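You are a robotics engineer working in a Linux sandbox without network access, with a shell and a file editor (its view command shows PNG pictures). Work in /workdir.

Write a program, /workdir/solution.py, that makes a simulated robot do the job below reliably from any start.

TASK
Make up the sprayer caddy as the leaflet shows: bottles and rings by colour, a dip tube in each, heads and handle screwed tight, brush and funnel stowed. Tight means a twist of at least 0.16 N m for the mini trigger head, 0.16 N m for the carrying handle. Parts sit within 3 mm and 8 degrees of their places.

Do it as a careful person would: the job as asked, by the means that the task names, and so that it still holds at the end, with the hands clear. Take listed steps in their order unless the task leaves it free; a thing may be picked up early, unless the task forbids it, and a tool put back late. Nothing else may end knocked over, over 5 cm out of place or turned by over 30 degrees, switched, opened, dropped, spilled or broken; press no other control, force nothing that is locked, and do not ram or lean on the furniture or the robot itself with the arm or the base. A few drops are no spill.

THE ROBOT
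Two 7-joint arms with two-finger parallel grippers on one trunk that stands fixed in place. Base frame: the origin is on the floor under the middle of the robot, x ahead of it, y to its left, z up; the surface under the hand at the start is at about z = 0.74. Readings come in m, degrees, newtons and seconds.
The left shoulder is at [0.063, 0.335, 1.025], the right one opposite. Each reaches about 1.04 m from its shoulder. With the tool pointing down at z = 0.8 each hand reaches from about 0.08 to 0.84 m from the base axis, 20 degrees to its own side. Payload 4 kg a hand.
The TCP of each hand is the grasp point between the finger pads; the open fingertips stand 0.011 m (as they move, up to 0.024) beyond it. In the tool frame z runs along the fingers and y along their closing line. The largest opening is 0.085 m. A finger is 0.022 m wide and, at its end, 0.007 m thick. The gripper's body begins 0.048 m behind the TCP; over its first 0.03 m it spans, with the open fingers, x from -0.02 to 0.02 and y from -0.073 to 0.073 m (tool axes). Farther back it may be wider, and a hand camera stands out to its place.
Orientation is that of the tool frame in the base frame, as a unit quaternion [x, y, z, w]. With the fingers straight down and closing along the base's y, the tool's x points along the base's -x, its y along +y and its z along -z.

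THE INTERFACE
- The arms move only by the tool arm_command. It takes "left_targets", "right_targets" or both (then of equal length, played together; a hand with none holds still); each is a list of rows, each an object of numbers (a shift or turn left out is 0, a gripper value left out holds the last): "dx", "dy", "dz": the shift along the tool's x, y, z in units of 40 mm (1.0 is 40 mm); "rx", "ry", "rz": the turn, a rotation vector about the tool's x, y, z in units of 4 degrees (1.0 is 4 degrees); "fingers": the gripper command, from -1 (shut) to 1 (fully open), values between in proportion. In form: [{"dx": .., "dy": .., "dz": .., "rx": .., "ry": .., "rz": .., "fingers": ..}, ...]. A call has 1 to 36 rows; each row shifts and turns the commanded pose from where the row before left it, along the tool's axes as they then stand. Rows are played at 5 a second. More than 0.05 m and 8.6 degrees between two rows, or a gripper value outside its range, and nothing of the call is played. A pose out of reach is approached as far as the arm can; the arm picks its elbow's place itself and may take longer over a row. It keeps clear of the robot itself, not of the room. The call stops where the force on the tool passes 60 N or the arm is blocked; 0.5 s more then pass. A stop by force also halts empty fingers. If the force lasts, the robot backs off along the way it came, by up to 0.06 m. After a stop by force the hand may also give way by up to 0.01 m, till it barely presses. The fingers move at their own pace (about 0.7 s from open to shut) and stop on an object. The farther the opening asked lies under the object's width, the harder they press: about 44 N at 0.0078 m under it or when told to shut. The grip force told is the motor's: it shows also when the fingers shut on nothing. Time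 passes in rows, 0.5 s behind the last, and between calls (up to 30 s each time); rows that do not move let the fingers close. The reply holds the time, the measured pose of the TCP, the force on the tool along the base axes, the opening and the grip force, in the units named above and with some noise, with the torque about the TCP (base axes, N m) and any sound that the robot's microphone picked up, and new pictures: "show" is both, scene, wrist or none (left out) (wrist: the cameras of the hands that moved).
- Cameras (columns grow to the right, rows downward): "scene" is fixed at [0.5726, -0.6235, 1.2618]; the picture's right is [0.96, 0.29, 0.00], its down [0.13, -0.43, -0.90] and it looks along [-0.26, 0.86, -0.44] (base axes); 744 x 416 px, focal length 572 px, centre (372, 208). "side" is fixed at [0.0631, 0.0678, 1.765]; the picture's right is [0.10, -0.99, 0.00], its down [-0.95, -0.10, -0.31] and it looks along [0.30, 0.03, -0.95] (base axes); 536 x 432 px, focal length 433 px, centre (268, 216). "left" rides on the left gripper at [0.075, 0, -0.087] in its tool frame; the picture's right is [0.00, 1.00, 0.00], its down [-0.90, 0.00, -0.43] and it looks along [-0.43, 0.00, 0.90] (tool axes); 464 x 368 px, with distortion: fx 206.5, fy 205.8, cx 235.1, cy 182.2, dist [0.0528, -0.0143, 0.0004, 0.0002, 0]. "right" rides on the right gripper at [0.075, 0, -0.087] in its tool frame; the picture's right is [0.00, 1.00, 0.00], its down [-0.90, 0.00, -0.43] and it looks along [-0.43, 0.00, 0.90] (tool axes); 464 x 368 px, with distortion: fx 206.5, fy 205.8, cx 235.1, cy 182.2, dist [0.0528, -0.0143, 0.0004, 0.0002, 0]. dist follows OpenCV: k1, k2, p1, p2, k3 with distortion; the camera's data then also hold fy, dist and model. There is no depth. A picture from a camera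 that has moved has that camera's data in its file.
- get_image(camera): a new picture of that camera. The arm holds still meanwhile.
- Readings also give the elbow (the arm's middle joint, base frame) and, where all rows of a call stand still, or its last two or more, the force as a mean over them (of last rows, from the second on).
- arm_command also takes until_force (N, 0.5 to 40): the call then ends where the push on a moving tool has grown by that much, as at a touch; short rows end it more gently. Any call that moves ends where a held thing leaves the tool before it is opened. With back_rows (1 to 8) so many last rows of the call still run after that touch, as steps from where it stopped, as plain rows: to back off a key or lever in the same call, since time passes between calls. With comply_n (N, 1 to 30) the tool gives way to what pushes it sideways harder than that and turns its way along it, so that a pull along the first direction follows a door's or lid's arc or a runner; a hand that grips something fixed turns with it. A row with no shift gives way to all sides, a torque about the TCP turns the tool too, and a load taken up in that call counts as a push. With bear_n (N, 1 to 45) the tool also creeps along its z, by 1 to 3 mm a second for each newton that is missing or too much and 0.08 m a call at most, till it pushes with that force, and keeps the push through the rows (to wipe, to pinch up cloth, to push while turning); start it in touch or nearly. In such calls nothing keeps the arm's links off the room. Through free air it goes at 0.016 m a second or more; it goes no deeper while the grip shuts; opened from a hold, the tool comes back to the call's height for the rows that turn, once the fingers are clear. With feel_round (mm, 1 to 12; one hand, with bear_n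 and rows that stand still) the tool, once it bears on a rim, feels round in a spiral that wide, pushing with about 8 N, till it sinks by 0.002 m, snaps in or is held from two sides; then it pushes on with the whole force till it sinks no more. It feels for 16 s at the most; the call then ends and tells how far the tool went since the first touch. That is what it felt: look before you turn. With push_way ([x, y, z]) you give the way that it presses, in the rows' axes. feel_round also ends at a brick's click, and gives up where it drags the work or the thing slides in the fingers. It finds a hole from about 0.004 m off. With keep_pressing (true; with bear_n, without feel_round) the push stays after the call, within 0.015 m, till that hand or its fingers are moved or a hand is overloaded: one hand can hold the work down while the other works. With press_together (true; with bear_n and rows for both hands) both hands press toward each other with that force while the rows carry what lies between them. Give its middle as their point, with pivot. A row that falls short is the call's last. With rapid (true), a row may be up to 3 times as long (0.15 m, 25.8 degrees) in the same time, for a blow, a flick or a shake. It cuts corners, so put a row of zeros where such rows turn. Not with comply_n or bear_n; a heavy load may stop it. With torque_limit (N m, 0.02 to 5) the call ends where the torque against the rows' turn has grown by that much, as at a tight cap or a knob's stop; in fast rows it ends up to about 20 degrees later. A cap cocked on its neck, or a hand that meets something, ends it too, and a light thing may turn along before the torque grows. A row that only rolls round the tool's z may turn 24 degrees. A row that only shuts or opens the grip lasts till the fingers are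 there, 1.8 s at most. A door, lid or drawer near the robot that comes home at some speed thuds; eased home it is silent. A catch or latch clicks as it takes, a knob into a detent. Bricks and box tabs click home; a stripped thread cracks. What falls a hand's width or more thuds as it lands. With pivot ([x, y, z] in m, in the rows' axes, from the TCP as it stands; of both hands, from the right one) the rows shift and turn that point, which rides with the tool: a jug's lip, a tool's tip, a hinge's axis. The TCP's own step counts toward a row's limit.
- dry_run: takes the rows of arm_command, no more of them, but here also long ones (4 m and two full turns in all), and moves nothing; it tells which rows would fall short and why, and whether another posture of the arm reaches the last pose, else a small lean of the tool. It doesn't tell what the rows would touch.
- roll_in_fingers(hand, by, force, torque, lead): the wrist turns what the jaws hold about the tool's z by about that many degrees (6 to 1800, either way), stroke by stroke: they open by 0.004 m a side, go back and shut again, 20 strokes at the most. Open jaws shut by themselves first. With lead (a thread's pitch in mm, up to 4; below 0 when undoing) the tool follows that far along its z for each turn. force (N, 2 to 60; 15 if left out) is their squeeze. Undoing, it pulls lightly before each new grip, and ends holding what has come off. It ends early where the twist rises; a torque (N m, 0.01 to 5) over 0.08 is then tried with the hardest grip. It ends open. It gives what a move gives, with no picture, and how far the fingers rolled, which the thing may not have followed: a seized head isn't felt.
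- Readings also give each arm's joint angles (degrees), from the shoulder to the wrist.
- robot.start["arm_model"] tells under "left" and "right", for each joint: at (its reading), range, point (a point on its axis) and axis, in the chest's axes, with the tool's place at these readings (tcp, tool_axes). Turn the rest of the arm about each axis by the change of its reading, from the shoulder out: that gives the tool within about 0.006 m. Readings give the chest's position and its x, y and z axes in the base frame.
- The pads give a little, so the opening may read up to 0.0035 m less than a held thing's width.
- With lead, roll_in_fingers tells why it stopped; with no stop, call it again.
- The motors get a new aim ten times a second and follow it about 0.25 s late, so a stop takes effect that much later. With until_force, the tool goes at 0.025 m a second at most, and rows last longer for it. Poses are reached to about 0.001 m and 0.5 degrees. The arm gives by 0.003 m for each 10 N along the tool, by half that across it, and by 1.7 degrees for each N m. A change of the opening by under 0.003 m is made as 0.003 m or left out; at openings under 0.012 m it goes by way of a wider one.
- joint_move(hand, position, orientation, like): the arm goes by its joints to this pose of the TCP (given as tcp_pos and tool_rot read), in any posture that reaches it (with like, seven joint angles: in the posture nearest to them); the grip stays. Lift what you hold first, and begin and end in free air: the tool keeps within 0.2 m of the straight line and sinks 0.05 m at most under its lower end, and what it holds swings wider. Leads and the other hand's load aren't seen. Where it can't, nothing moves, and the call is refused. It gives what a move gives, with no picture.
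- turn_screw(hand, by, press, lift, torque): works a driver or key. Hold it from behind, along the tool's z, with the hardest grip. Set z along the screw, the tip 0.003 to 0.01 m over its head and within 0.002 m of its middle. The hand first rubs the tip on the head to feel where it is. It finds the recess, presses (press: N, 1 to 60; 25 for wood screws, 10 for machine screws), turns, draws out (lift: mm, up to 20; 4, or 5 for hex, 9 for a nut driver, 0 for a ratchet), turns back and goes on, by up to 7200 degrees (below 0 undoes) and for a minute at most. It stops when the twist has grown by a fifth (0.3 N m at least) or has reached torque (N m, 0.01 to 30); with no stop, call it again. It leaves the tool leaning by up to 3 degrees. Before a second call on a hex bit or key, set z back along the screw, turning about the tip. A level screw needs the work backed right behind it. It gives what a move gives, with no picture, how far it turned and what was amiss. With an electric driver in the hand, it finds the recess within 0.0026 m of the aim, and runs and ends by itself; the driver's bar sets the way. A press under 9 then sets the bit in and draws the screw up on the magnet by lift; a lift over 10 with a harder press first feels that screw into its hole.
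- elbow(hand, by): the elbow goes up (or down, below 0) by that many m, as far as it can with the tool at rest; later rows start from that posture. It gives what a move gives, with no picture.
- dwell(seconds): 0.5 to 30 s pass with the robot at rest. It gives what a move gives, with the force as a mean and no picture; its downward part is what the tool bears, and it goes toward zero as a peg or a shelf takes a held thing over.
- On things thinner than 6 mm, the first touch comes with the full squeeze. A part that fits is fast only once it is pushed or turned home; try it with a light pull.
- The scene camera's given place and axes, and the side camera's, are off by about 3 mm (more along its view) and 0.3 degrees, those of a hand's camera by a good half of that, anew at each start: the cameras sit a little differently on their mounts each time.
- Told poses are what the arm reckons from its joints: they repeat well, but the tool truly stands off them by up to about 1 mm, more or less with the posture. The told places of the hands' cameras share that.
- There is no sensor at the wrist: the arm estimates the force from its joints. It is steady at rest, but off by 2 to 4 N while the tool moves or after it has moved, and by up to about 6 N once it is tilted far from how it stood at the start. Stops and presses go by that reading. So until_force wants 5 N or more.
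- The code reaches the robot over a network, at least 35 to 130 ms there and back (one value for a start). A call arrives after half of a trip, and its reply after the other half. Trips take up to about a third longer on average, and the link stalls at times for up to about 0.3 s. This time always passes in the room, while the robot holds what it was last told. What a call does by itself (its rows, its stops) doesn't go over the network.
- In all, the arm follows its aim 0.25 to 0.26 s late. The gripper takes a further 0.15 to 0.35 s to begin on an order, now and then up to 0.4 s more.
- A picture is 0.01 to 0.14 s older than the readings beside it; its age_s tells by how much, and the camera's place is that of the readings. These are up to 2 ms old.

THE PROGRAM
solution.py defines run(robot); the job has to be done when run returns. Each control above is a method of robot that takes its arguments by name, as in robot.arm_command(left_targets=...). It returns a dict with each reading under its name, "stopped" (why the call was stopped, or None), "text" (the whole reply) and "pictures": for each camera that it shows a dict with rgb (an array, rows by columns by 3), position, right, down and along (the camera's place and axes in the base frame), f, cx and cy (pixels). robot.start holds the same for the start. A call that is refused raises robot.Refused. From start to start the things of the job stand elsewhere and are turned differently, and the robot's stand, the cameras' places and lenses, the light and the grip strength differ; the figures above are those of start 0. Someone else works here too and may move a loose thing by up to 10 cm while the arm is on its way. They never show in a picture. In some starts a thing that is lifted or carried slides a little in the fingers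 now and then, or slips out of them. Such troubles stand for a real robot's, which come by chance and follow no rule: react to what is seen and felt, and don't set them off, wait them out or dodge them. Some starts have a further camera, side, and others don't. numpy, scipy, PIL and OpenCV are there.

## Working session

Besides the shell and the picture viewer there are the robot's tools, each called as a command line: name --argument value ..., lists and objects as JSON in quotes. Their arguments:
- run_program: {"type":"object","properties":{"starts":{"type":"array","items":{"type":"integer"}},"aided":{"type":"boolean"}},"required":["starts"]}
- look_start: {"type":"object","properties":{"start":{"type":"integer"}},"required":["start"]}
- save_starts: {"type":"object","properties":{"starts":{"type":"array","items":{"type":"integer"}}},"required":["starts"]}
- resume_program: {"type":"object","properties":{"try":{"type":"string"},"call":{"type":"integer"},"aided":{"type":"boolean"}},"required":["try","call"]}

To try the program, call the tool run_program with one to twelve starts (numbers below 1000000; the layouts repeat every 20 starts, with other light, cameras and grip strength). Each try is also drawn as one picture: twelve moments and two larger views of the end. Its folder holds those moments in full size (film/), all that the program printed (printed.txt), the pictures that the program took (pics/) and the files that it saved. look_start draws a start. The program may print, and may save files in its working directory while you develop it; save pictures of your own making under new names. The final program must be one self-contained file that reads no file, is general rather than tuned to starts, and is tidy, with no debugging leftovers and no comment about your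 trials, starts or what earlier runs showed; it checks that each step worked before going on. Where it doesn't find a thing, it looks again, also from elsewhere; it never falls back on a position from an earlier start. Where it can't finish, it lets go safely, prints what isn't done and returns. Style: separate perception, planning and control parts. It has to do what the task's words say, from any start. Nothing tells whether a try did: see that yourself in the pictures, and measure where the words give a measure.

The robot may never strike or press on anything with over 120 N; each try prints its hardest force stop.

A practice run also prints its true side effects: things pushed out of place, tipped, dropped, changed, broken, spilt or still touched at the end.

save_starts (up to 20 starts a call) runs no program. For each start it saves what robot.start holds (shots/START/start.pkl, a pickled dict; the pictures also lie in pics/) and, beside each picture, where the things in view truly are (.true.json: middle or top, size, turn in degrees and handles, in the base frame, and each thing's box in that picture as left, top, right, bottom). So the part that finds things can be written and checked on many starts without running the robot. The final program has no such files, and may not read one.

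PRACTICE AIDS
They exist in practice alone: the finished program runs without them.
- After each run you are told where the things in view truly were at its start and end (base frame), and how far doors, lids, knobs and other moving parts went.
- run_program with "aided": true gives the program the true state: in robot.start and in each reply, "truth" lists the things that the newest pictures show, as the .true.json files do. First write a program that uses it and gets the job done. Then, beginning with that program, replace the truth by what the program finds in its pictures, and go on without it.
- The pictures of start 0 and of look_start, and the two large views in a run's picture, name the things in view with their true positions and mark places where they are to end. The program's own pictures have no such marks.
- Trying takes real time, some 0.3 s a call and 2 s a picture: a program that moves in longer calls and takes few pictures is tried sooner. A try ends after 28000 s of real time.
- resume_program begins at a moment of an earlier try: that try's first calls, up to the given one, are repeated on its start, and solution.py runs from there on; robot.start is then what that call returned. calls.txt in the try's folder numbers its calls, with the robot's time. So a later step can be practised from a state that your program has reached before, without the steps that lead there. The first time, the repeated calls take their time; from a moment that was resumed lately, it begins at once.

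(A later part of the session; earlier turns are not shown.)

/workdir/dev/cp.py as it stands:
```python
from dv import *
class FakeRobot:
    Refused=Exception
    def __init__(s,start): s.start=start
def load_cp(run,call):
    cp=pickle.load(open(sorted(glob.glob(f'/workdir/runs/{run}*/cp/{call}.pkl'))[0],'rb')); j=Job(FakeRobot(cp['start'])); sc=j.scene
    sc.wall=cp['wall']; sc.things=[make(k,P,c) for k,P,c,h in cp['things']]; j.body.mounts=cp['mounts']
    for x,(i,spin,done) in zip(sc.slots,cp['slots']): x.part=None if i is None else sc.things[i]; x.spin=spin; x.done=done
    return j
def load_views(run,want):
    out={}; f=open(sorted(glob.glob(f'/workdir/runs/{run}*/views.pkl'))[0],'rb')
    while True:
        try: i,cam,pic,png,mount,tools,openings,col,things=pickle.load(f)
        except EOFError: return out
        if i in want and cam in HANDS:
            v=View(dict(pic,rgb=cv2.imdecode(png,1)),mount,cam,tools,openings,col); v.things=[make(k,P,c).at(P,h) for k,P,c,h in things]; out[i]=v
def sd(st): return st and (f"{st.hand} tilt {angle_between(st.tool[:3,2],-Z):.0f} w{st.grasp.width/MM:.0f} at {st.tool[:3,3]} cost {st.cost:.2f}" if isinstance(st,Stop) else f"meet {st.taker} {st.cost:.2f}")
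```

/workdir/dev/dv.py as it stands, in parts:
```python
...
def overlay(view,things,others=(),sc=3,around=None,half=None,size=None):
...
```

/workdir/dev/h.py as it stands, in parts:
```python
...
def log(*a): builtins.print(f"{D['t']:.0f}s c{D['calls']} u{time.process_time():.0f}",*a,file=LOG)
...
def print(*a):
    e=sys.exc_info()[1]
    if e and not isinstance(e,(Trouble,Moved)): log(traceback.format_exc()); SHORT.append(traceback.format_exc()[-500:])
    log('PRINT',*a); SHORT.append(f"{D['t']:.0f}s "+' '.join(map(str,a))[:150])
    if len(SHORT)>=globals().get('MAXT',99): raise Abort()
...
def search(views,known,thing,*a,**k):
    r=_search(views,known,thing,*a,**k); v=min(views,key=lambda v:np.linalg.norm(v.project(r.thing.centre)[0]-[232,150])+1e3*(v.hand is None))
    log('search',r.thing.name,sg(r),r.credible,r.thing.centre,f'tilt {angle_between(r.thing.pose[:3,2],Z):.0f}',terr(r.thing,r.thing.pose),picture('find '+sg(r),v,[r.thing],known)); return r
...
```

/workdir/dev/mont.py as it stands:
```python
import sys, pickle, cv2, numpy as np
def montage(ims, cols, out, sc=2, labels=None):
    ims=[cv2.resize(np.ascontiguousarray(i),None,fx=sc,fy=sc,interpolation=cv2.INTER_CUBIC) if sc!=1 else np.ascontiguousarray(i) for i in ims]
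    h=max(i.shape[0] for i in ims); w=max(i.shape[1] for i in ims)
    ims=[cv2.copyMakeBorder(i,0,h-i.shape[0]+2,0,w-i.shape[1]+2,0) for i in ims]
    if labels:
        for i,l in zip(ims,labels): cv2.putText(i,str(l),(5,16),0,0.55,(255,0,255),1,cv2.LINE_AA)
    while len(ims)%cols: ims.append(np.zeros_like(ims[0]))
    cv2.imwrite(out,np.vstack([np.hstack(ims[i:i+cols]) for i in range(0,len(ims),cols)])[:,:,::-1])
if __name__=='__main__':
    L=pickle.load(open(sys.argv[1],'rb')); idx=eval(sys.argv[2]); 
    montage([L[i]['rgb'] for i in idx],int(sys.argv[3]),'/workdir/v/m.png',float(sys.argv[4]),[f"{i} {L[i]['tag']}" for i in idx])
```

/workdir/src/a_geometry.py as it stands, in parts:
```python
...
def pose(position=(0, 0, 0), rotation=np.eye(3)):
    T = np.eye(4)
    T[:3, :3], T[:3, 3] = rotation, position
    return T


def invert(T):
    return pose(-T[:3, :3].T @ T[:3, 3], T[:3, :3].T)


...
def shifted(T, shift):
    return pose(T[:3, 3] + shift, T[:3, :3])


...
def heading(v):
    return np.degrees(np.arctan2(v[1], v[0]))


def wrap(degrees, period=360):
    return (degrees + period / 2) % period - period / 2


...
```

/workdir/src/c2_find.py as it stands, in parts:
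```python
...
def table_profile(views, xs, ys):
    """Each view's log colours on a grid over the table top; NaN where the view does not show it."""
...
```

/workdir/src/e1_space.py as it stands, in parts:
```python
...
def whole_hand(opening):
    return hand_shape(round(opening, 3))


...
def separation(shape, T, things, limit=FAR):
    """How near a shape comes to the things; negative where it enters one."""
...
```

View /workdir/v/m.png

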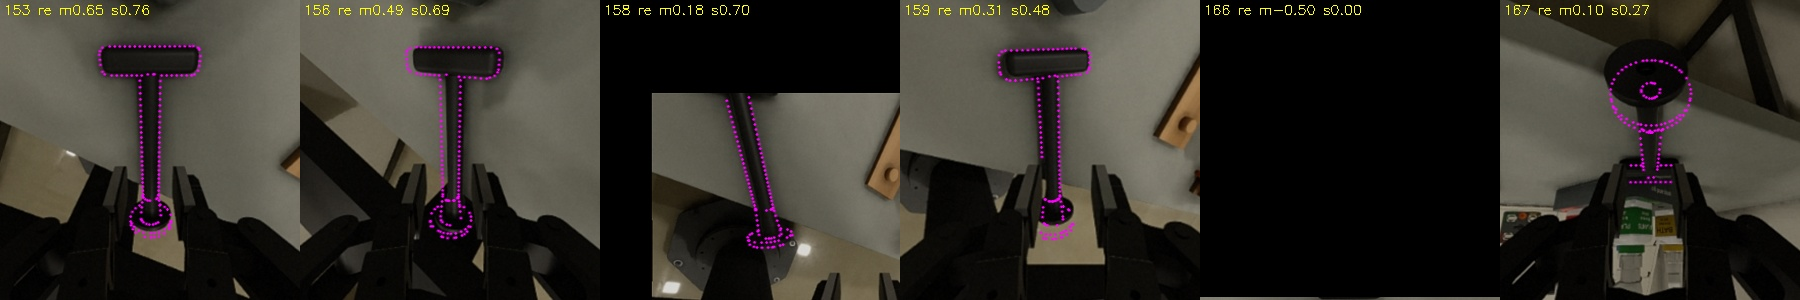

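```bash
cd /workdir/dev; cat dv.py; cat > t30.py <<'E'
from cp import *
rows=[]
for s in range(10):
    vs=load_views(f'025_start{s}',range(1,9))
    xs=np.arange(0.15,0.95,0.004); ys=np.arange(-0.5,0.62,0.004)
    g=table_profile(list(vs.values()),xs,ys)
    import warnings; warnings.simplefilter('ignore')
    m=np.nanmedian(g,axis=0); im=np.nan_to_num(np.exp(m)-12).clip(0,255).astype(np.uint8)[::-1,::-1].copy()
    for x in (0.2,0.3,0.4): r=int((0.95-x)/0.004); im[r,::8]=(255,0,255)
    rows.append(im)
cv2.imwrite('/workdir/v/m.png',np.vstack([np.hstack(rows[:5]),np.hstack(rows[5:])])[...,::-1])
E
python3 t30.py; grep -n "search handle" ../runs/025_start7/log.txt | head -3
```

```text
"""development helpers for perception"""
import os; os.environ["OMP_NUM_THREADS"]=os.environ["OPENBLAS_NUM_THREADS"]="1"
import sys,pickle,glob,time,os
sys.path.insert(0,'/workdir/dev')
for f in [f[9:] for f in sorted(glob.glob('/workdir/src/*.py'))]: exec(compile(open('/workdir/'+f).read(),'/workdir/'+f,'exec'))
from mont import montage
np.set_printoptions(precision=3,suppress=True,linewidth=170)
def load(r):
    if isinstance(r,int): r=f"01{6+r//10}_start{r}/"[:-1]; return pickle.load(open(f"/workdir/runs/{r}/log.pkl","rb"))
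    return pickle.load(open(sorted(glob.glob(f"/workdir/runs/{r}*/log.pkl"))[0],"rb"))
def mkview(p,mount=None):
    st=p['state']; tools={h:pose(st[h+'_tcp_pos'],Rotation.from_quat(st[h+'_tool_rot']).as_matrix()) for h in('left','right')}
    return View(p,np.eye(4) if mount is None else mount,p['cam'] if p['cam'] in tools else None,tools,{h:st[h+'_opening'] for h in tools})
def overlay(view,things,others=(),sc=3,around=None,half=None,size=None):
    im=cv2.resize(view.rgb,None,fx=sc,fy=sc,interpolation=cv2.INTER_CUBIC); allp=[]
    for t in things:
        _,px,_,_,_=visible_edges(view,t,list(things)+list(others),step=1.5); allp.append(px)
        for u in px: cv2.circle(im,tuple(np.round(((u+.5)*sc-.5)*16).astype(int)),10,(255,0,255),-1,cv2.LINE_AA,4)
    if around is not None:
        c,d=view.project(np.array(around)); r=half*view.focal[0]/d*sc; c=(c+.5)*sc-.5; k=size/(2*r)
        im=cv2.warpAffine(im,np.array([[k,0,size/2-k*c[0]],[0,k,size/2-k*c[1]]]),(size,size),flags=cv2.INTER_AREA if k<1 else cv2.INTER_LINEAR)
    return im
def closeup(view,thing,others=(),size=300,pad=1.15):
    c=carry(view.placed(thing),thing.shape.centre); half=thing.shape.radius*pad
    d=view.project(c)[1]; sc=max(1,min(8,int(np.ceil(size/(2*half*view.focal[0]/max(d,.02))))))
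    return overlay(view,[thing],others,sc,c,half,size)
def truths(L):
    T={}
    for p in L:
        t=p['start'].get('truth') if p['tag']=='start' else p.get('truth')
        t=(t['things'] if isinstance(t,dict) else t) or []
        for k in t: T[(k['name'],tuple(k['centre']))]=k
    return list(T.values())
def calib(views):
    h=views[0].hand
    th=Thing('fingers',pads_shape(views[0].openings[h]),np.eye(4),hand=h)
    u=Unknown(th,2.0,0.02,pivot=[0.075,0,-0.087]); fit_edges([u],views,blurs=(4,3,2,1.3,.9,.7))
    C=invert(views[0].tools[h])@views[0].pose
    return invert(C)@invert(th.pose)@C,u
def true_things(L):
    out=[]
    for k in truths(L):
        n=k['name']; c=n.split()[0]
        if k['tilt']>3: continue
        T=pose([*k['centre'][:2],k['foot_top_z'][0]],turn(Z,k['yaw']))
        if 'caddy' in n: out.append(Thing('caddy',SH('caddy'),T))
        elif 'bottle' in n: out.append(Thing('bottle',SH('bottle',c),T,c))
        elif 'ring' in n: out.append(Thing('ring',SH('ring',c),T,c))
        elif 'tube' in n: out.append(Thing('tube',SH('tube'),T))
        elif 'brush' in n: out.append(Thing('brush',SH('brush'),T))
        elif 'funnel' in n: out.append(Thing('funnel',SH('funnel'),T))
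    return out
@lru_cache(maxsize=None)
def SH(k,*a): return shape_of(k,*a)
def st(L,c):
    S=L[0]['start']
    if c not in S['pictures']: return None
    p=dict(S['pictures'][c]); p['cam']=c; p['state']=S; return mkview(p)
def survey_views(s,idx=(1,2,3,4,5,6,12,13),fixed=True):
    L=load(s); M={'left':calib([mkview(L[i]) for i in (3,5)])[0],'right':calib([mkview(L[i]) for i in (4,12)])[0]}
    V=[mkview(L[i],M[L[i]['cam']]) for i in idx]
    return L,V,[v for v in (st(L,'scene'),st(L,'side')) if v],M
37:46s c28 u22 search handle m0.57 s0.80 True [0.6578 0.4106 0.7556] tilt 93  ov13
1458:1715s c959 u109 search handle m0.54 s0.73 True [0.3694 0.0739 0.7512] tilt 91  ov168
1479:1756s c979 u112 search handle m0.54 s0.73 True [0.3693 0.0736 0.7514] tilt 91  ov171
```

View /workdir/v/m.png

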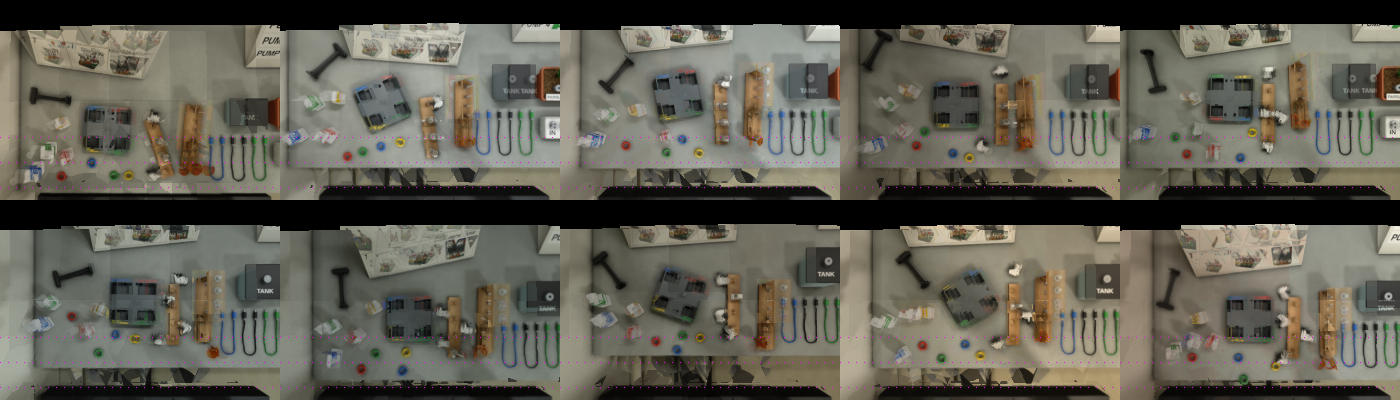

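```bash
cd /workdir/dev; cat > t31.py <<'E'
from cp import *
ims=[]
for run,ids in (('025_start8',(165,170)),('025_start0',(145,146))):
    vs=load_views(run,ids)
    for i in ids:
        v=vs[i]; th=[t for t in v.things if t.kind in('head','handle','funnel','caddy')]
        ims.append(overlay(v,th,v.things,sc=2))
cv2.imwrite('/workdir/v/m.png',np.vstack([np.hstack(ims[:2]),np.hstack(ims[2:])])[...,::-1])
E
python3 t31.py;  awk '{t=$1+0} t>=1630 && t<=1657' ../runs/025_start0/log.txt | cut -c1-200 | head -40
```

```text
1631s c947 u107    . arm_c l 8 {'until_force': 12.0} [0.3586 0.207  0.9308] F [-0.6, -0.6, 0.5] Mz -0.24 w 0.0067 43.5 q [ 29  11   6 118   0  51 -63]
1634s c948 u107    . arm_c l 7 {'until_force': 12.0} [0.3583 0.2058 0.8631] F [0.0, -2.7, 0.4] Mz -0.12 w 0.0067 43.2 q [ 28  18   6 125  -1  37 -62]
1636s c949 u107    . arm_c l 2  [0.3583 0.2059 0.8631] F [-0.1, -3.3, 0.2] Mz -0.16 w 0.0067 43.4 q [ 28  18   6 125  -1  37 -62]
1636s c950 u107  recheck caddy True m-0.21 s0.70 d[-0.7  0.1  0. ] r[-0. -0. -0.] truth-est [-0.7  1.9  0. ] tilt 0 v146 
1636s c950 u107  load funnel m0.20 s0.88 d[ 0.3 -1.3  0.5] r[-0.1  0.4 -0. ] [ 0.6 18.4 80.6] truth-est [-1.   0.7 -0.3] tilt 1 v146 SLID px2.2 ov162
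1636s c950 u107  aim [0.3709 0.1925 0.746 ] d[0. 0. 0.] r[0. 0. 0.] ov163
1637s c951 u107    . arm_c l 1 {'until_force': 12.0} [0.3583 0.2046 0.8601] F [-2.8, -3.5, 5.2] Mz -0.32 w 0.0067 43.3 q [ 27  19   5 125  -2  36 -60]
1637s c951 u107     . off [-0.7 -1.3  1.3]
1639s c952 u107    . arm_c l 16 {'until_force': 7.0} [0.3576 0.2061 0.8549] F [-1.8, -2.6, 2.2] Mz -0.22 w 0.0067 43.3 q [ 26  20   5 125  -3  35 -60] stopped in row 7 (left hand): the force on the to
1639s c952 u107     . off [-1.4  0.2 18.1]
1640s c953 u107    . arm_c l 1  [0.3585 0.2067 0.8565] F [-3.3, -2.2, 1.3] Mz -0.33 w 0.0067 43.1 q [ 26  20   5 124  -3  37 -59]
1640s c954 u107    . arm_c l 1 {'until_force': 12.0} [0.3597 0.2065 0.8573] F [-4.2, -3.7, 3.5] Mz -0.4 w 0.0067 43.3 q [ 26  20   5 124  -3  37 -59]
1642s c955 u107    . arm_c l 15 {'until_force': 7.0} [0.3603 0.2055 0.8548] F [-3.2, -4.2, 2.5] Mz -0.3 w 0.0067 43.4 q [ 26  20   5 125  -3  36 -60] stopped in row 6 (left hand): the force on the too
1642s c955 u107     . off [ 0.7 -1.  18. ]
1643s c956 u107    . arm_c l 1  [0.36   0.207  0.8561] F [-2.5, -3.6, 1.7] Mz -0.38 w 0.0067 43.3 q [ 26  20   5 124  -3  36 -59]
1643s c956 u107     . off [-0.3  1.5 -0.7]
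1644s c957 u107    . arm_c l 1 {'until_force': 12.0} [0.3588 0.2059 0.8564] F [-1.2, -2.2, -0.1] Mz -0.22 w 0.0067 43.7 q [ 26  20   5 124  -3  37 -60]
1646s c958 u107    . arm_c l 15 {'until_force': 7.0} [0.3604 0.2048 0.855 ] F [-1.4, -0.9, 1.1] Mz -0.06 w 0.0067 43.5 q [ 26  20   5 125  -3  36 -60] stopped in row 6 (left hand): the force on the to
1646s c958 u107     . off [ 2.  -0.6 18.2]
1646s c959 u107    . arm_c l 1  [0.3592 0.2055 0.8565] F [-1.6, -2.3, -1.5] Mz -0.26 w 0.0067 43.5 q [ 26  20   5 124  -4  37 -60]
1646s c959 u107     . off [-1.2  0.7 -0.5]
1647s c960 u107    . arm_c l 1 {'until_force': 12.0} [0.3594 0.2065 0.8566] F [0.0, -2.9, 0.8] Mz -0.3 w 0.0067 43.7 q [ 26  20   5 124  -3  37 -60]
1649s c961 u107    . arm_c l 15 {'until_force': 7.0} [0.359  0.2069 0.8546] F [-0.2, -1.8, 1.7] Mz -0.11 w 0.0067 43.6 q [ 26  20   5 125  -3  36 -60] stopped in row 6 (left hand): the force on the to
1649s c961 u107     . off [ 0.1  0.2 17.8]
1650s c962 u107    . arm_c l 1  [0.3579 0.2076 0.8564] F [0.9, -2.4, -0.2] Mz -0.19 w 0.0067 43.4 q [ 26  20   5 125  -3  36 -59]
1650s c962 u107     . off [-1.1  0.7 -0.2]
1651s c963 u107    . arm_c l 1 {'until_force': 12.0} [0.3586 0.2057 0.8563] F [1.6, -0.8, 0.6] Mz -0.15 w 0.0067 43.6 q [ 26  20   5 124  -3  36 -60]
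1652s c964 u107    . arm_c l 15 {'until_force': 7.0} [0.359  0.2054 0.8547] F [1.1, 0.4, 0.0] Mz -0.02 w 0.0067 42.9 q [ 26  20   5 125  -3  36 -59] stopped in row 6 (left hand): the force on the tool
1652s c964 u107     . off [-0.2  0.3 17.9]
1653s c965 u107    . arm_c l 1  [0.3589 0.2056 0.8569] F [1.5, 0.2, -0.1] Mz -0.1 w 0.0067 43.4 q [ 26  20   5 124  -3  37 -60]
1653s c965 u107  in: funnel False calls 15 d[-0.1 -0.3 20.1] r[-0.1  0.2  0.1] seat [0.3709 0.1925 0.756 ]
1657s c966 u107    . arm_c l 8 {'until_force': 12.0} [0.3597 0.2068 0.9318] F [0.4, -0.8, -1.1] Mz -0.28 w 0.0067 43.3 q [ 27  11   6 118  -2  52 -61]
1657s c966 u107 PRINT Trouble: the funnel does not go in.
```

View /workdir/v/m.png

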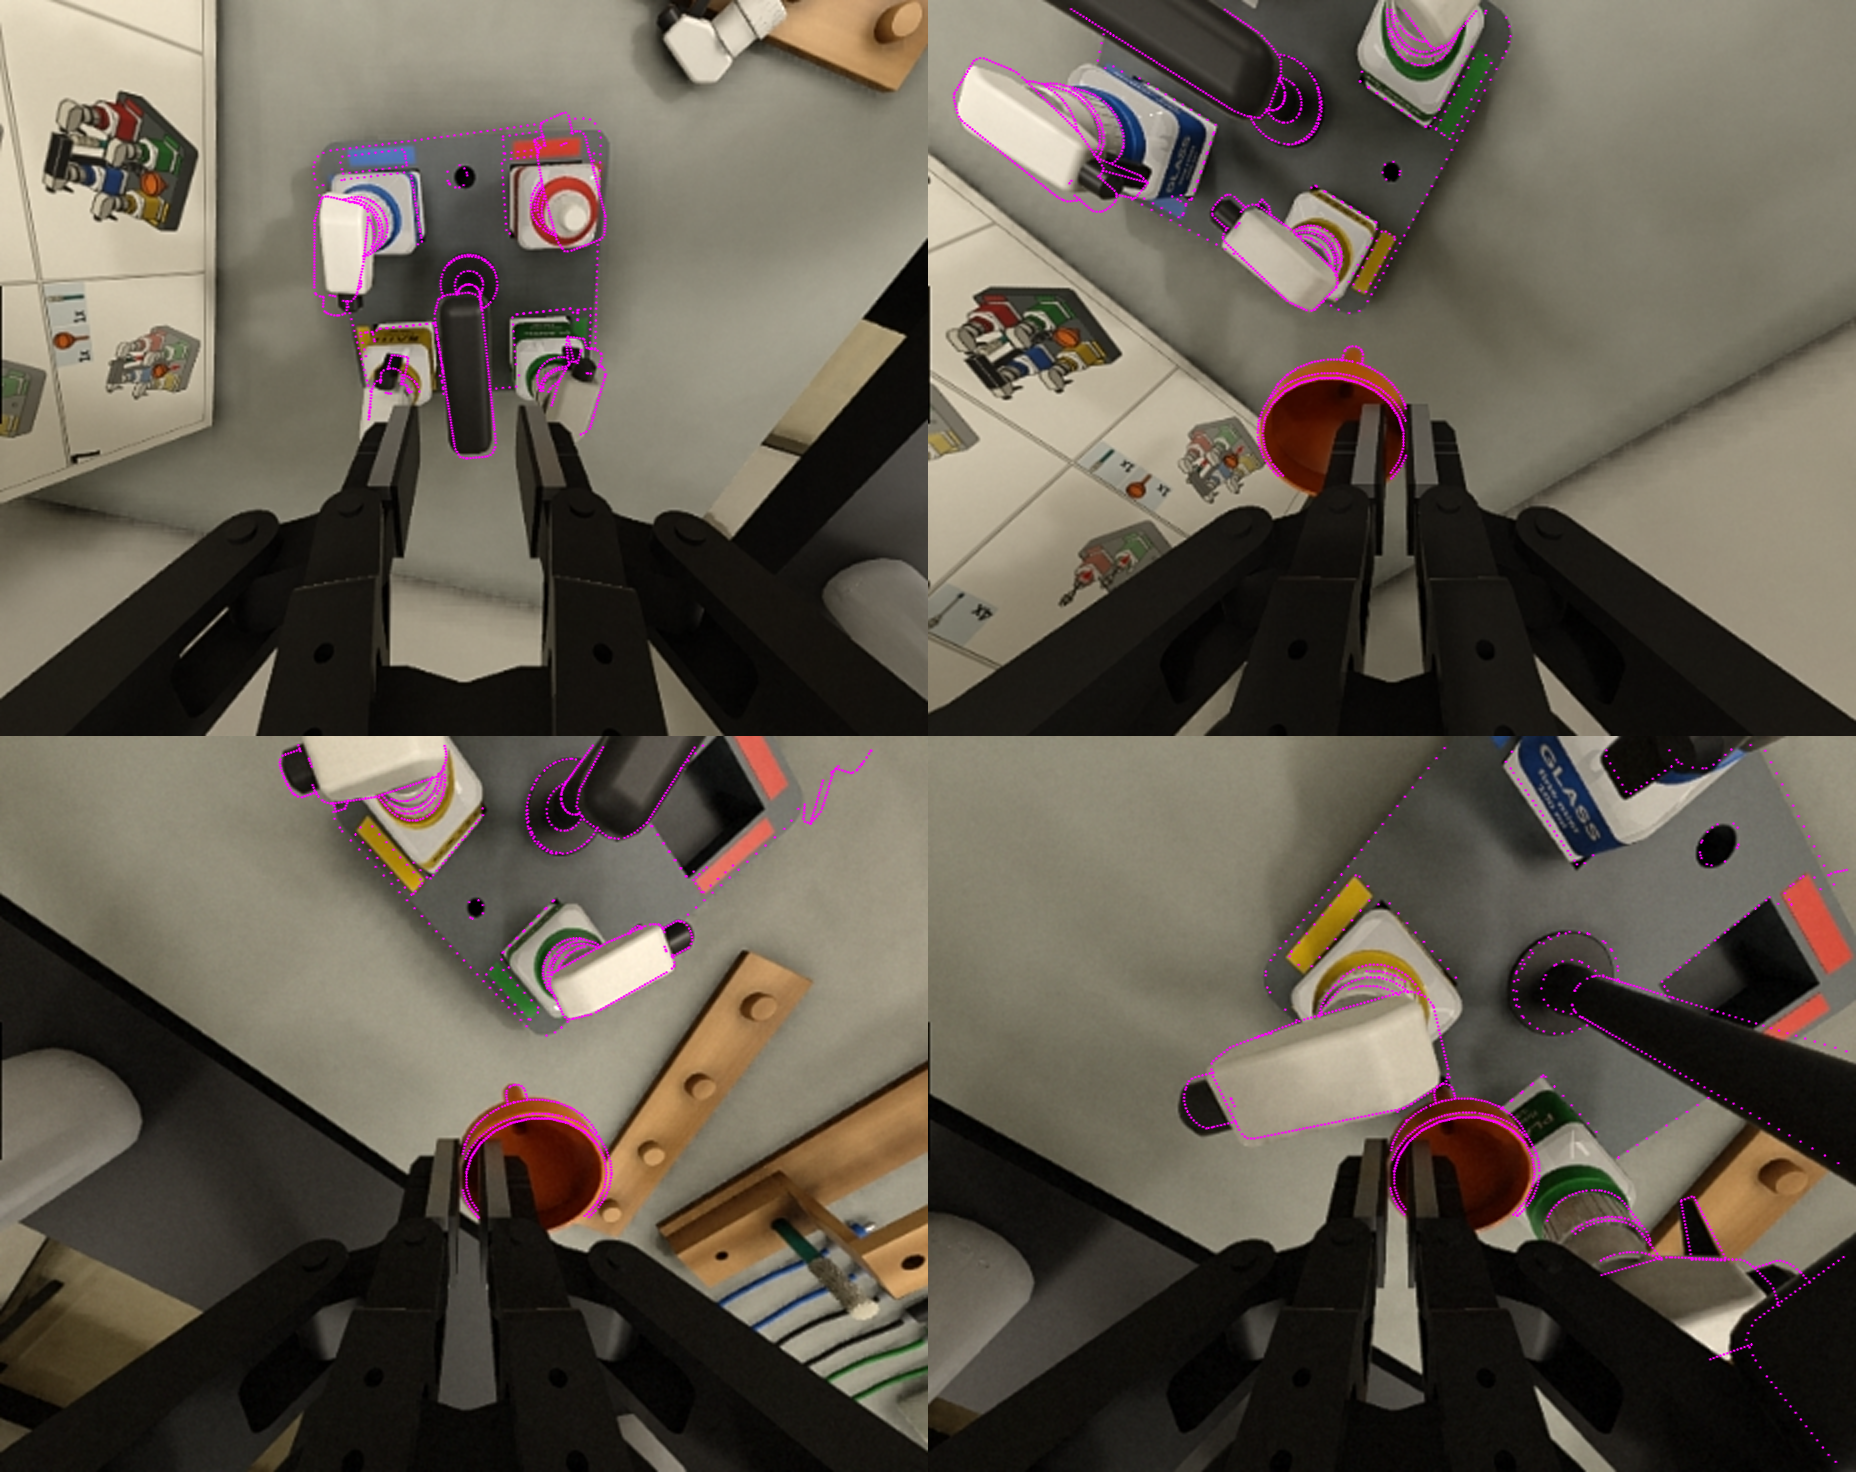

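```bash
cd /workdir/dev; sed -n '/^def hand_shape/,/^def [a-z_]*_shape(_/p' ../src/b2_parts.py | head -70; sed -n '/^def funnel_shape/,/^def /p;/^def head_shape/,/^def /p;/^def brush_shape/,/^def /p;/^def caddy_shape/,/^def /p' ../src/b2_parts.py; sed -n '/^class Kind/,$p' ../src/b2_parts.py; grep -h "FIT funnel" ../runs/025*/log.txt | awk '!s[$10]++' | cut -c1-120
```

```text
def hand_shape(opening, whole=True):
    """Fingers, links and palm; the whole hand also has the camera, its fittings and the wrist."""
    tip, inner = fingertip(opening) / MM, opening / MM / 2
    crank = 0.8 * (1 - opening / WIDEST)
    knee = (30.6 + 31.5 * np.cos(crank) + 4.1 * np.sin(crank), -83.5 + 31.5 * np.sin(crank) - 4.1 * np.cos(crank))

    def link(start, end, radius, half):
        return np.vstack([lathe((radius, -half), (radius, half), sides=8)[:, [2, 0, 1]] + [0, *joint]
                          for joint in (start, end)])

    knuckle, heel = (inner + 8, tip - 44.5), (inner + 25.5, tip - 51)
    finger = [box((-11, 11), (inner, inner + 7.2), (tip - 37.5, tip)),
              np.vstack([box((-8, 8), [inner + 7.2], (tip - 44, tip - 6.5)), box((-8, 8), [inner + 13], (tip - 44, tip - 11))]),
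              link(knuckle, heel, 7, 13.5), link(heel, knee, 7, 7), link((30.6, -83.5), knee, 8, 8),
              link((13.2, -77.5), knuckle, 6, 19.5)]
    blocks = [points * [1, side, 1] for points in finger for side in (1, -1)]
    blocks.append(np.vstack([box((-18, 18), (-20, 20), [-48]), box((-30, 30), (-42, 42), (-75, -100))]))
    if whole:
        blocks += [lathe((41, -100), (47, -160), (47, -290), sides=12), box((-57, -30), (-16, 16), (-83, -127)),
                   mirrored((66, 14, -92), (84, 14, -83), (98, 14, -110), (81, 14, -121), (40, 8, -125)),
                   box((40, 92), (-46, 46), (-150, -185))]
    return Shape([Solid(points, "black") for points in blocks])


def caddy_shape(_):
    top = (34.8, 35.0)
    marks = [disc(6.4, 34.9, "dark", BRUSH_HOLE), disc(5, 34.9, "dark", FUNNEL_HOLE)]
    for colour, (x, y) in POCKETS.items():
        marks += [Solid(box((x - 21.7, x + 21.7), (y - 21.7, y + 21.7), top), "dark"),
                  Solid(box(np.sign(x) * np.array([75, 84.1]), (y - 20, y + 20), top), colour),
                  Solid(box((x - 20, x + 20), np.sign(y) * np.array([75, 84.1]), top), colour)]
    return Shape([Solid(slab(88, 88, 12, 0, 34.9)), Solid(lathe((3.8, 35), (3.8, 50), sides=12))], marks, 9)


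def bottle_shape(colour):
def brush_shape(_):
    return Shape([Solid(lathe((5.9, 0), (5.9, 64)), "teal"), Solid(lathe((7.5, 64), (7.5, 100)))],
                 [disc(7.3, 100, "white")], 4.5)


def funnel_shape(_):
def funnel_shape(_):
    return Shape([Solid(lathe((4.2, 0), (4.3, 32.4), sides=16), "orange"),
                  Solid(lathe((4.3, 32.4), (22, 54.7), (22, 64), sides=32), "orange")], [disc(20.6, 64, "orange")])


def head_shape(_):
def head_shape(_):
    """The collar's opening is at the origin; the nozzle points along x."""
    body = mirrored((-10.4, 6.5, 28.6), (-12.3, 6.5, 36.8), (-5.3, 6.5, 43.1), (24.5, 6.1, 41.5), (24.5, 6.1, 36.4),
                    (11.5, 6.5, 30))
    nozzle = lathe((5.2, 25), (5.2, 33.5), (4.2, 34.5), sides=16)[:, ::-1] + [0, 0, 38.6]
    trigger = mirrored((17.7, 4.6, 28.2), (24.1, 4.6, 31.5), (30, 4.6, 9.3), (26.4, 4.6, 9.3))
    return Shape([Solid(lathe((13.5, 0), (13.5, 13)), "white"), Solid(lathe((12.1, 13), (12.1, 25.5)), "white"),
                  Solid(rounded(body, 2.7), "white"), Solid(nozzle, "black"), Solid(trigger, "black")],
                 [disc(10.5, 0)], 4.5)


def handle_shape(_):
class Kind:
    build: callable
    turns: int          # how many turns about its z axis leave it looking the same; 0 for a round thing
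    ups: tuple          # its own directions that point up in the ways it comes to rest
    steady: int = 1     # how many of these, from the first on, are fit for setting it down


KINDS = dict(
    unseen=Kind(unseen_shape, 1, (Z,)),
    neighbours=Kind(neighbours_shape, 1, (Z,)),
    caddy=Kind(caddy_shape, 1, (Z,)),
    rack=Kind(rack_shape, 1, (Z,)),
    board=Kind(board_shape, 2, (Z,)),
    leaflet=Kind(leaflet_shape, 1, (Z,)),
    bottle=Kind(bottle_shape, 4, (Z, X), 2),
    ring=Kind(ring_shape, 0, (Z,)),
    tube=Kind(tube_shape, 0, (unit([1, 0, 0.07]),)),
    brush=Kind(brush_shape, 0, (unit([1, 0, 0.025]), Z, -Z)),
    funnel=Kind(funnel_shape, 0, (unit([1, 0, 0.32]), -Z, Z, unit([1, 0, 0.8]), unit([1, 0, 2])), 2),
    handle=Kind(handle_shape, 2, (Z, unit([0, 1, -0.08])), 2),
    head=Kind(head_shape, 1, (Z, unit([0, 1, -0.1]), unit([0, -1, -0.1]), *spread_directions(28)), 3))


@lru_cache(maxsize=None)
def shape_of(kind, colour=None):
    return KINDS[kind].build(colour)


def make(kind, place, colour=None):
    return Thing(kind, shape_of(kind, colour), place, colour)


@lru_cache(maxsize=1)
def made_up_shape(parts):
    """The caddy with parts in it, each given by its kind, colour, place and spin. Only the colour codes keep their tones."""
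    solids, marks = [], []
    for kind, colour, place, spin in (("caddy", None, (0, 0, 0), 0), *parts):
        shape = shape_of(kind, colour)
        for face in shape.faces:
            corners = carry(pose(place, turn(Z, spin)), face.corners) / MM
            (solids if face in shape.solids else marks).append(Solid(corners, face.tone if colour or kind == "caddy" else None))
    return Shape(solids, marks, 9)


@dataclass(frozen=True)
class Fit:
    """How a kind of part goes into its place."""
    height: float           # of its origin over that of the bottle or caddy, when it has been set in
    depth: float            # how far it goes in from the mouth
    slack: float = 6 * MM   # nothing can hold it up this near to the end of that way
    thread: float = 0.0     # how much farther a thread draws it down
    winding: float = 0.0    # and the angle that this takes
    slide: float = 0.0      # the last of the way, which it slides by itself where a hand has no room
    taps: int = 7           # how often it may be tried at the mouth before its seat in the fingers is in doubt


ON_BOTTLE = ("ring", "tube", "head")
FITS = dict(bottle=Fit(6 * MM, 29 * MM), ring=Fit(78 * MM, 23 * MM, taps=3), tube=Fit(16.6 * MM, 84.5 * MM, taps=5),
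            head=Fit(96 * MM, 19 * MM, 3.6 * MM, 6 * MM, 720, taps=13), handle=Fit(41.5 * MM, 8.5 * MM, 5 * MM, 3.75 * MM, 1080),
            funnel=Fit(6 * MM, 29 * MM, slide=10 * MM, taps=5), brush=Fit(6 * MM, 29 * MM, slide=12 * MM, taps=5))


@dataclass(eq=False)
class Slot:
    """A place in the made-up caddy."""
    kind: str
    pocket: str = None
    part: Thing = None      # what has been put there
    spin: float = 0.0       # the part's turn against the caddy
    wound: float = 0.0      # how far it has been turned along its thread
    done: bool = False
    taps: int = 0           # tries at its mouth that have missed
    failures: float = 0.0

    @property
    def fit(self):
        return FITS[self.kind]

    @property
    def colour(self):
        return self.pocket if self.kind in ("bottle", "ring") else None

    @property
    def height(self):
        return self.fit.height + FITS["bottle"].height * (self.kind in ON_BOTTLE)

    @property
    def spot(self):
        return np.array(POCKETS.get(self.pocket) or dict(brush=BRUSH_HOLE, funnel=FUNNEL_HOLE).get(self.kind, (0, 0))) * MM

    @property
    def name(self):
        return f"{self.kind} at the {self.pocket} pocket" if self.pocket else self.kind


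# The hand, in its tool frame.

WIDEST = 0.085
CAMERA = pose([0.075, 0, -0.0874], turn(Y, -25.45) @ turn(Z, 90))


def fingertip(opening):
    """How far the fingertips stand beyond the TCP; they swing forward as the fingers close."""
    return np.sqrt(0.0575 ** 2 - (opening / 2 - 0.0057) ** 2) - 0.033


@lru_cache(maxsize=8)
def pads_shape(opening):
    """The finger ends as the hand's own camera sees them."""
    tip, inner = fingertip(opening) / MM, opening / MM / 2 + 0.8
    arc = [(6.2 + 5.2 * np.cos(a), tip - 5.2 + 5.2 * np.sin(a)) for a in np.radians([0, 30, 60, 90])]
    outline = [(side * x, z) for side in (1, -1) for x, z in [(11.4, tip - 37.8)] + arc]
    rubber, plate = (np.array([(x, inner + y, z) for x, z in outline for y in ys]) for ys in ((0, 0.9), (0.9, 6)))
    back = np.array([(x, inner + y, tip - z) for x in (-8.2, 8.2) for y, z in ((6, 7), (12.1, 11), (12.1, 37.8), (6, 37.8))])
    return Shape([Solid(points * [1, side, 1], tone) for side in (1, -1)
                  for points, tone in ((rubber, "dark"), (plate, None), (back, "dark"))])


@lru_cache(maxsize=24)
def hand_shape(opening, whole=True):
    """Fingers, links and palm; the whole hand also has the camera, its fittings and the wrist."""
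    tip, inner = fingertip(opening) / MM, opening / MM / 2
    crank = 0.8 * (1 - opening / WIDEST)
    knee = (30.6 + 31.5 * np.cos(crank) + 4.1 * np.sin(crank), -83.5 + 31.5 * np.sin(crank) - 4.1 * np.cos(crank))

    def link(start, end, radius, half):
        return np.vstack([lathe((radius, -half), (radius, half), sides=8)[:, [2, 0, 1]] + [0, *joint]
                          for joint in (start, end)])

    knuckle, heel = (inner + 8, tip - 44.5), (inner + 25.5, tip - 51)
    finger = [box((-11, 11), (inner, inner + 7.2), (tip - 37.5, tip)),
              np.vstack([box((-8, 8), [inner + 7.2], (tip - 44, tip - 6.5)), box((-8, 8), [inner + 13], (tip - 44, tip - 11))]),
              link(knuckle, heel, 7, 13.5), link(heel, knee, 7, 7), link((30.6, -83.5), knee, 8, 8),
              link((13.2, -77.5), knuckle, 6, 19.5)]
    blocks = [points * [1, side, 1] for points in finger for side in (1, -1)]
    blocks.append(np.vstack([box((-18, 18), (-20, 20), [-48]), box((-30, 30), (-42, 42), (-75, -100))]))
    if whole:
        blocks += [lathe((41, -100), (47, -160), (47, -290), sides=12), box((-57, -30), (-16, 16), (-83, -127)),
                   mirrored((66, 14, -92), (84, 14, -83), (98, 14, -110), (81, 14, -121), (40, 8, -125)),
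                   box((40, 92), (-46, 46), (-150, -185))]
    return Shape([Solid(points, "black") for points in blocks])


1620s c943 u106 FIT funnel left tilt 1 w5 at [0.3576 0.2066 0.8361] cost 0.89 open 0.019 rise 0.025
```

```bash
cd /workdir/dev; cat > t32.py <<'E'
from cp import *
import re
for s in range(10):
    L=open(f'/workdir/runs/025_start{s}/log.txt').read().split('\n')
    k=[i for i,l in enumerate(L) if 'FIT funnel' in l]
    if not k: continue
    for l in L[k[0]:]:
        m=re.search(r'recheck caddy.* v(\d+)',l)
        if m: break
    i=int(m.group(1)); v=load_views(f'025_start{s}',[i])[i]; h=v.hand
    at=np.array(re.search(r'at \[(.*?)\]',L[k[0]]).group(1).split(),float)
    f=[t for t in v.things if t.hand==h][0]; others=[t for t in v.things if not t.hand]
    tool=pose(at,v.tools[h][:3,:3]); H=whole_hand(0.005)
    out=[]
    for dz in (0,0.01,0.02,0.03,0.043,0.06,0.08):
        T=shifted(tool,dz*Z)
        a=min((separation(H,T,[t]),t.kind) for t in others); b=min((separation(f.shape,T@f.pose,[t]),t.kind) for t in others if t.kind!='caddy')
        out.append(f"{a[0]*1000:.1f}{a[1][:2]}/{b[0]*1000:.1f}{b[1][:2]}")
    c=[t for t in others if t.kind=='caddy'][0]
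    print(s,h,'yaw',round(wrap(heading(tool[:3,0])-heading(c.pose[:3,0]))),*out,[round(wrap(heading(t.pose[:3,0])-heading(c.pose[:3,0]))) for t in others if t.kind in('head','handle') and (invert(c.pose)@t.pose)[1,3]<0.01])
E
python3 t32.py; grep -h " in: funnel\| in: brush" ../runs/025*/log.txt | cut -c1-120
```

```text
0 left yaw 135 0.5ha/7.0bo 0.6ha/7.0bo 4.4ha/13.1bo 8.3ha/13.8ri 9.3ha/16.1he 9.3ha/15.9he 16.5ha/11.7ha [-75, 75, -120]
1 left yaw 1 8.2ha/7.0bo 6.9ha/7.0bo 6.9ha/13.0bo 7.3ha/13.8ri 14.0ha/14.1he 20.0bo/13.3he 20.0bo/20.0bo [0, 0, -91]
2 left yaw 15 9.5ha/6.9bo 7.9ha/6.9bo 7.9ha/13.1bo 8.9ha/13.8ri 15.8ha/15.9he 20.0bo/15.8he 20.0bo/20.0bo [-166, 73, -127]
3 left yaw -15 7.7ha/6.9bo 7.4ha/6.9bo 7.4ha/13.1bo 8.0ha/13.8ri 13.4ha/13.7he 18.8ha/12.8he 20.0bo/20.0bo [30, -24, 70]
4 left yaw 165 10.4ha/6.9bo 8.4ha/6.9bo 8.4ha/13.0bo 9.1ha/13.9ri 13.2ha/14.7he 19.5ha/13.8he 20.0bo/20.0bo [-150, 86, -148]
5 right yaw 135 6.8he/7.0bo 7.1bo/7.0bo 12.0he/13.0bo 11.9he/13.8ri 15.8he/13.6he 20.0bo/12.5he 20.0bo/20.0he [-23, 76, 14]
7 left yaw 45 5.6ha/6.9bo 5.4ha/6.9bo 5.3ha/13.1bo 5.3ha/13.7ri 7.5ha/13.9he 13.8ha/12.8he 19.2he/18.9ha [48, 149, -135]
8 left yaw 30 1.3ha/6.9bo 1.4ha/6.9bo 4.1ha/13.0bo 4.1ha/13.9ri 4.8ha/16.2he 8.0ha/16.0he 17.3ha/11.8ha [90, 75, 74]
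9 left yaw 45 6.4bo/7.0bo 5.5ha/7.0bo 5.5ha/13.1bo 5.9ha/13.8ri 10.6ha/14.0he 18.3he/12.4he 18.9he/20.0bo [-150, -158, 51, 149]
1653s c965 u107  in: funnel False calls 15 d[-0.1 -0.3 20.1] r[-0.1  0.2  0.1] seat [0.3709 0.1925 0.756 ]
1788s c1031 u149  in: brush True calls 2 d[-0.2  0.2  0.2] r[ 0.2 -0.1 -0.1] seat [0.5012 0.1835 0.758 ]
1494s c831 u102  in: funnel True calls 2 d[ 0.1 -0.3 -0.3] r[ 0.2  0.  -0. ] seat [0.4774 0.186  0.756 ]
1541s c861 u106  in: brush True calls 2 d[-0.3 -0.3  0.1] r[ 0.1 -0.1  0.1] seat [0.5986 0.2294 0.758 ]
1446s c806 u87  in: funnel True calls 2 d[ 0.1 -0.6  0.4] r[-0.1 -0.1  0.1] seat [0.5092 0.1467 0.756 ]
1493s c837 u91  in: brush True calls 2 d[-0.1 -0.4  0.2] r[-0.1  0.2  0.2] seat [0.6384 0.1473 0.758 ]
1525s c835 u89  in: funnel True calls 2 d[ 0.6 -0.3 -0.1] r[0.  0.1 0. ] seat [0.4687 0.1651 0.756 ]
1571s c866 u93  in: brush True calls 2 d[-0.2 -0.4  0.2] r[ 0.3 -0.4  0.4] seat [0.5975 0.1463 0.758 ]
1611s c905 u96  in: funnel True calls 2 d[0.4 0.1 0.2] r[-0.1  0.2 -0.3] seat [0.6162 0.1682 0.756 ]
1660s c938 u102  in: brush True calls 2 d[-0.2  0.4 -0.2] r[-0.2 -0.2 -0.1] seat [0.4877 0.1864 0.758 ]
1823s c1060 u105  in: funnel True calls 2 d[0.2 0.  0.4] r[-0.1 -0.2 -0. ] seat [0.4975 0.1181 0.756 ]
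1876s c1092 u111  in: brush True calls 2 d[ 0.1  0.2 -0.4] r[-0.1  0.1 -0.1] seat [0.6211 0.0747 0.758 ]
1595s c917 u141  in: brush True calls 2 d[ 0.3 -0.  -0.2] r[ 0.1 -0.1 -0.1] seat [0.5407 0.0922 0.758 ]
2140s c1167 u130  in: funnel True calls 2 d[-0.1 -0.2 -0.2] r[-0.3  0.2 -0.2] seat [0.5179 0.1769 0.756 ]
2187s c1197 u136  in: brush True calls 2 d[-0.2  0.2 -0.1] r[ 0.  -0.  -0.2] seat [0.6338 0.1168 0.758 ]
1872s c1149 u117  in: brush True calls 2 d[-0.2  0.8 -0.2] r[-0.3  0.   0. ] seat [0.604  0.0755 0.758 ]
2039s c1305 u173  in: funnel True calls 2 d[ 0.9  0.2 -0.2] r[ 0.1  0.1 -0.2] seat [0.4325 0.1268 0.756 ]
2085s c1336 u179  in: brush True calls 2 d[-0.3  0.  -0. ] r[ 0.1 -0.2  0.2] seat [0.5582 0.0933 0.758 ]
```

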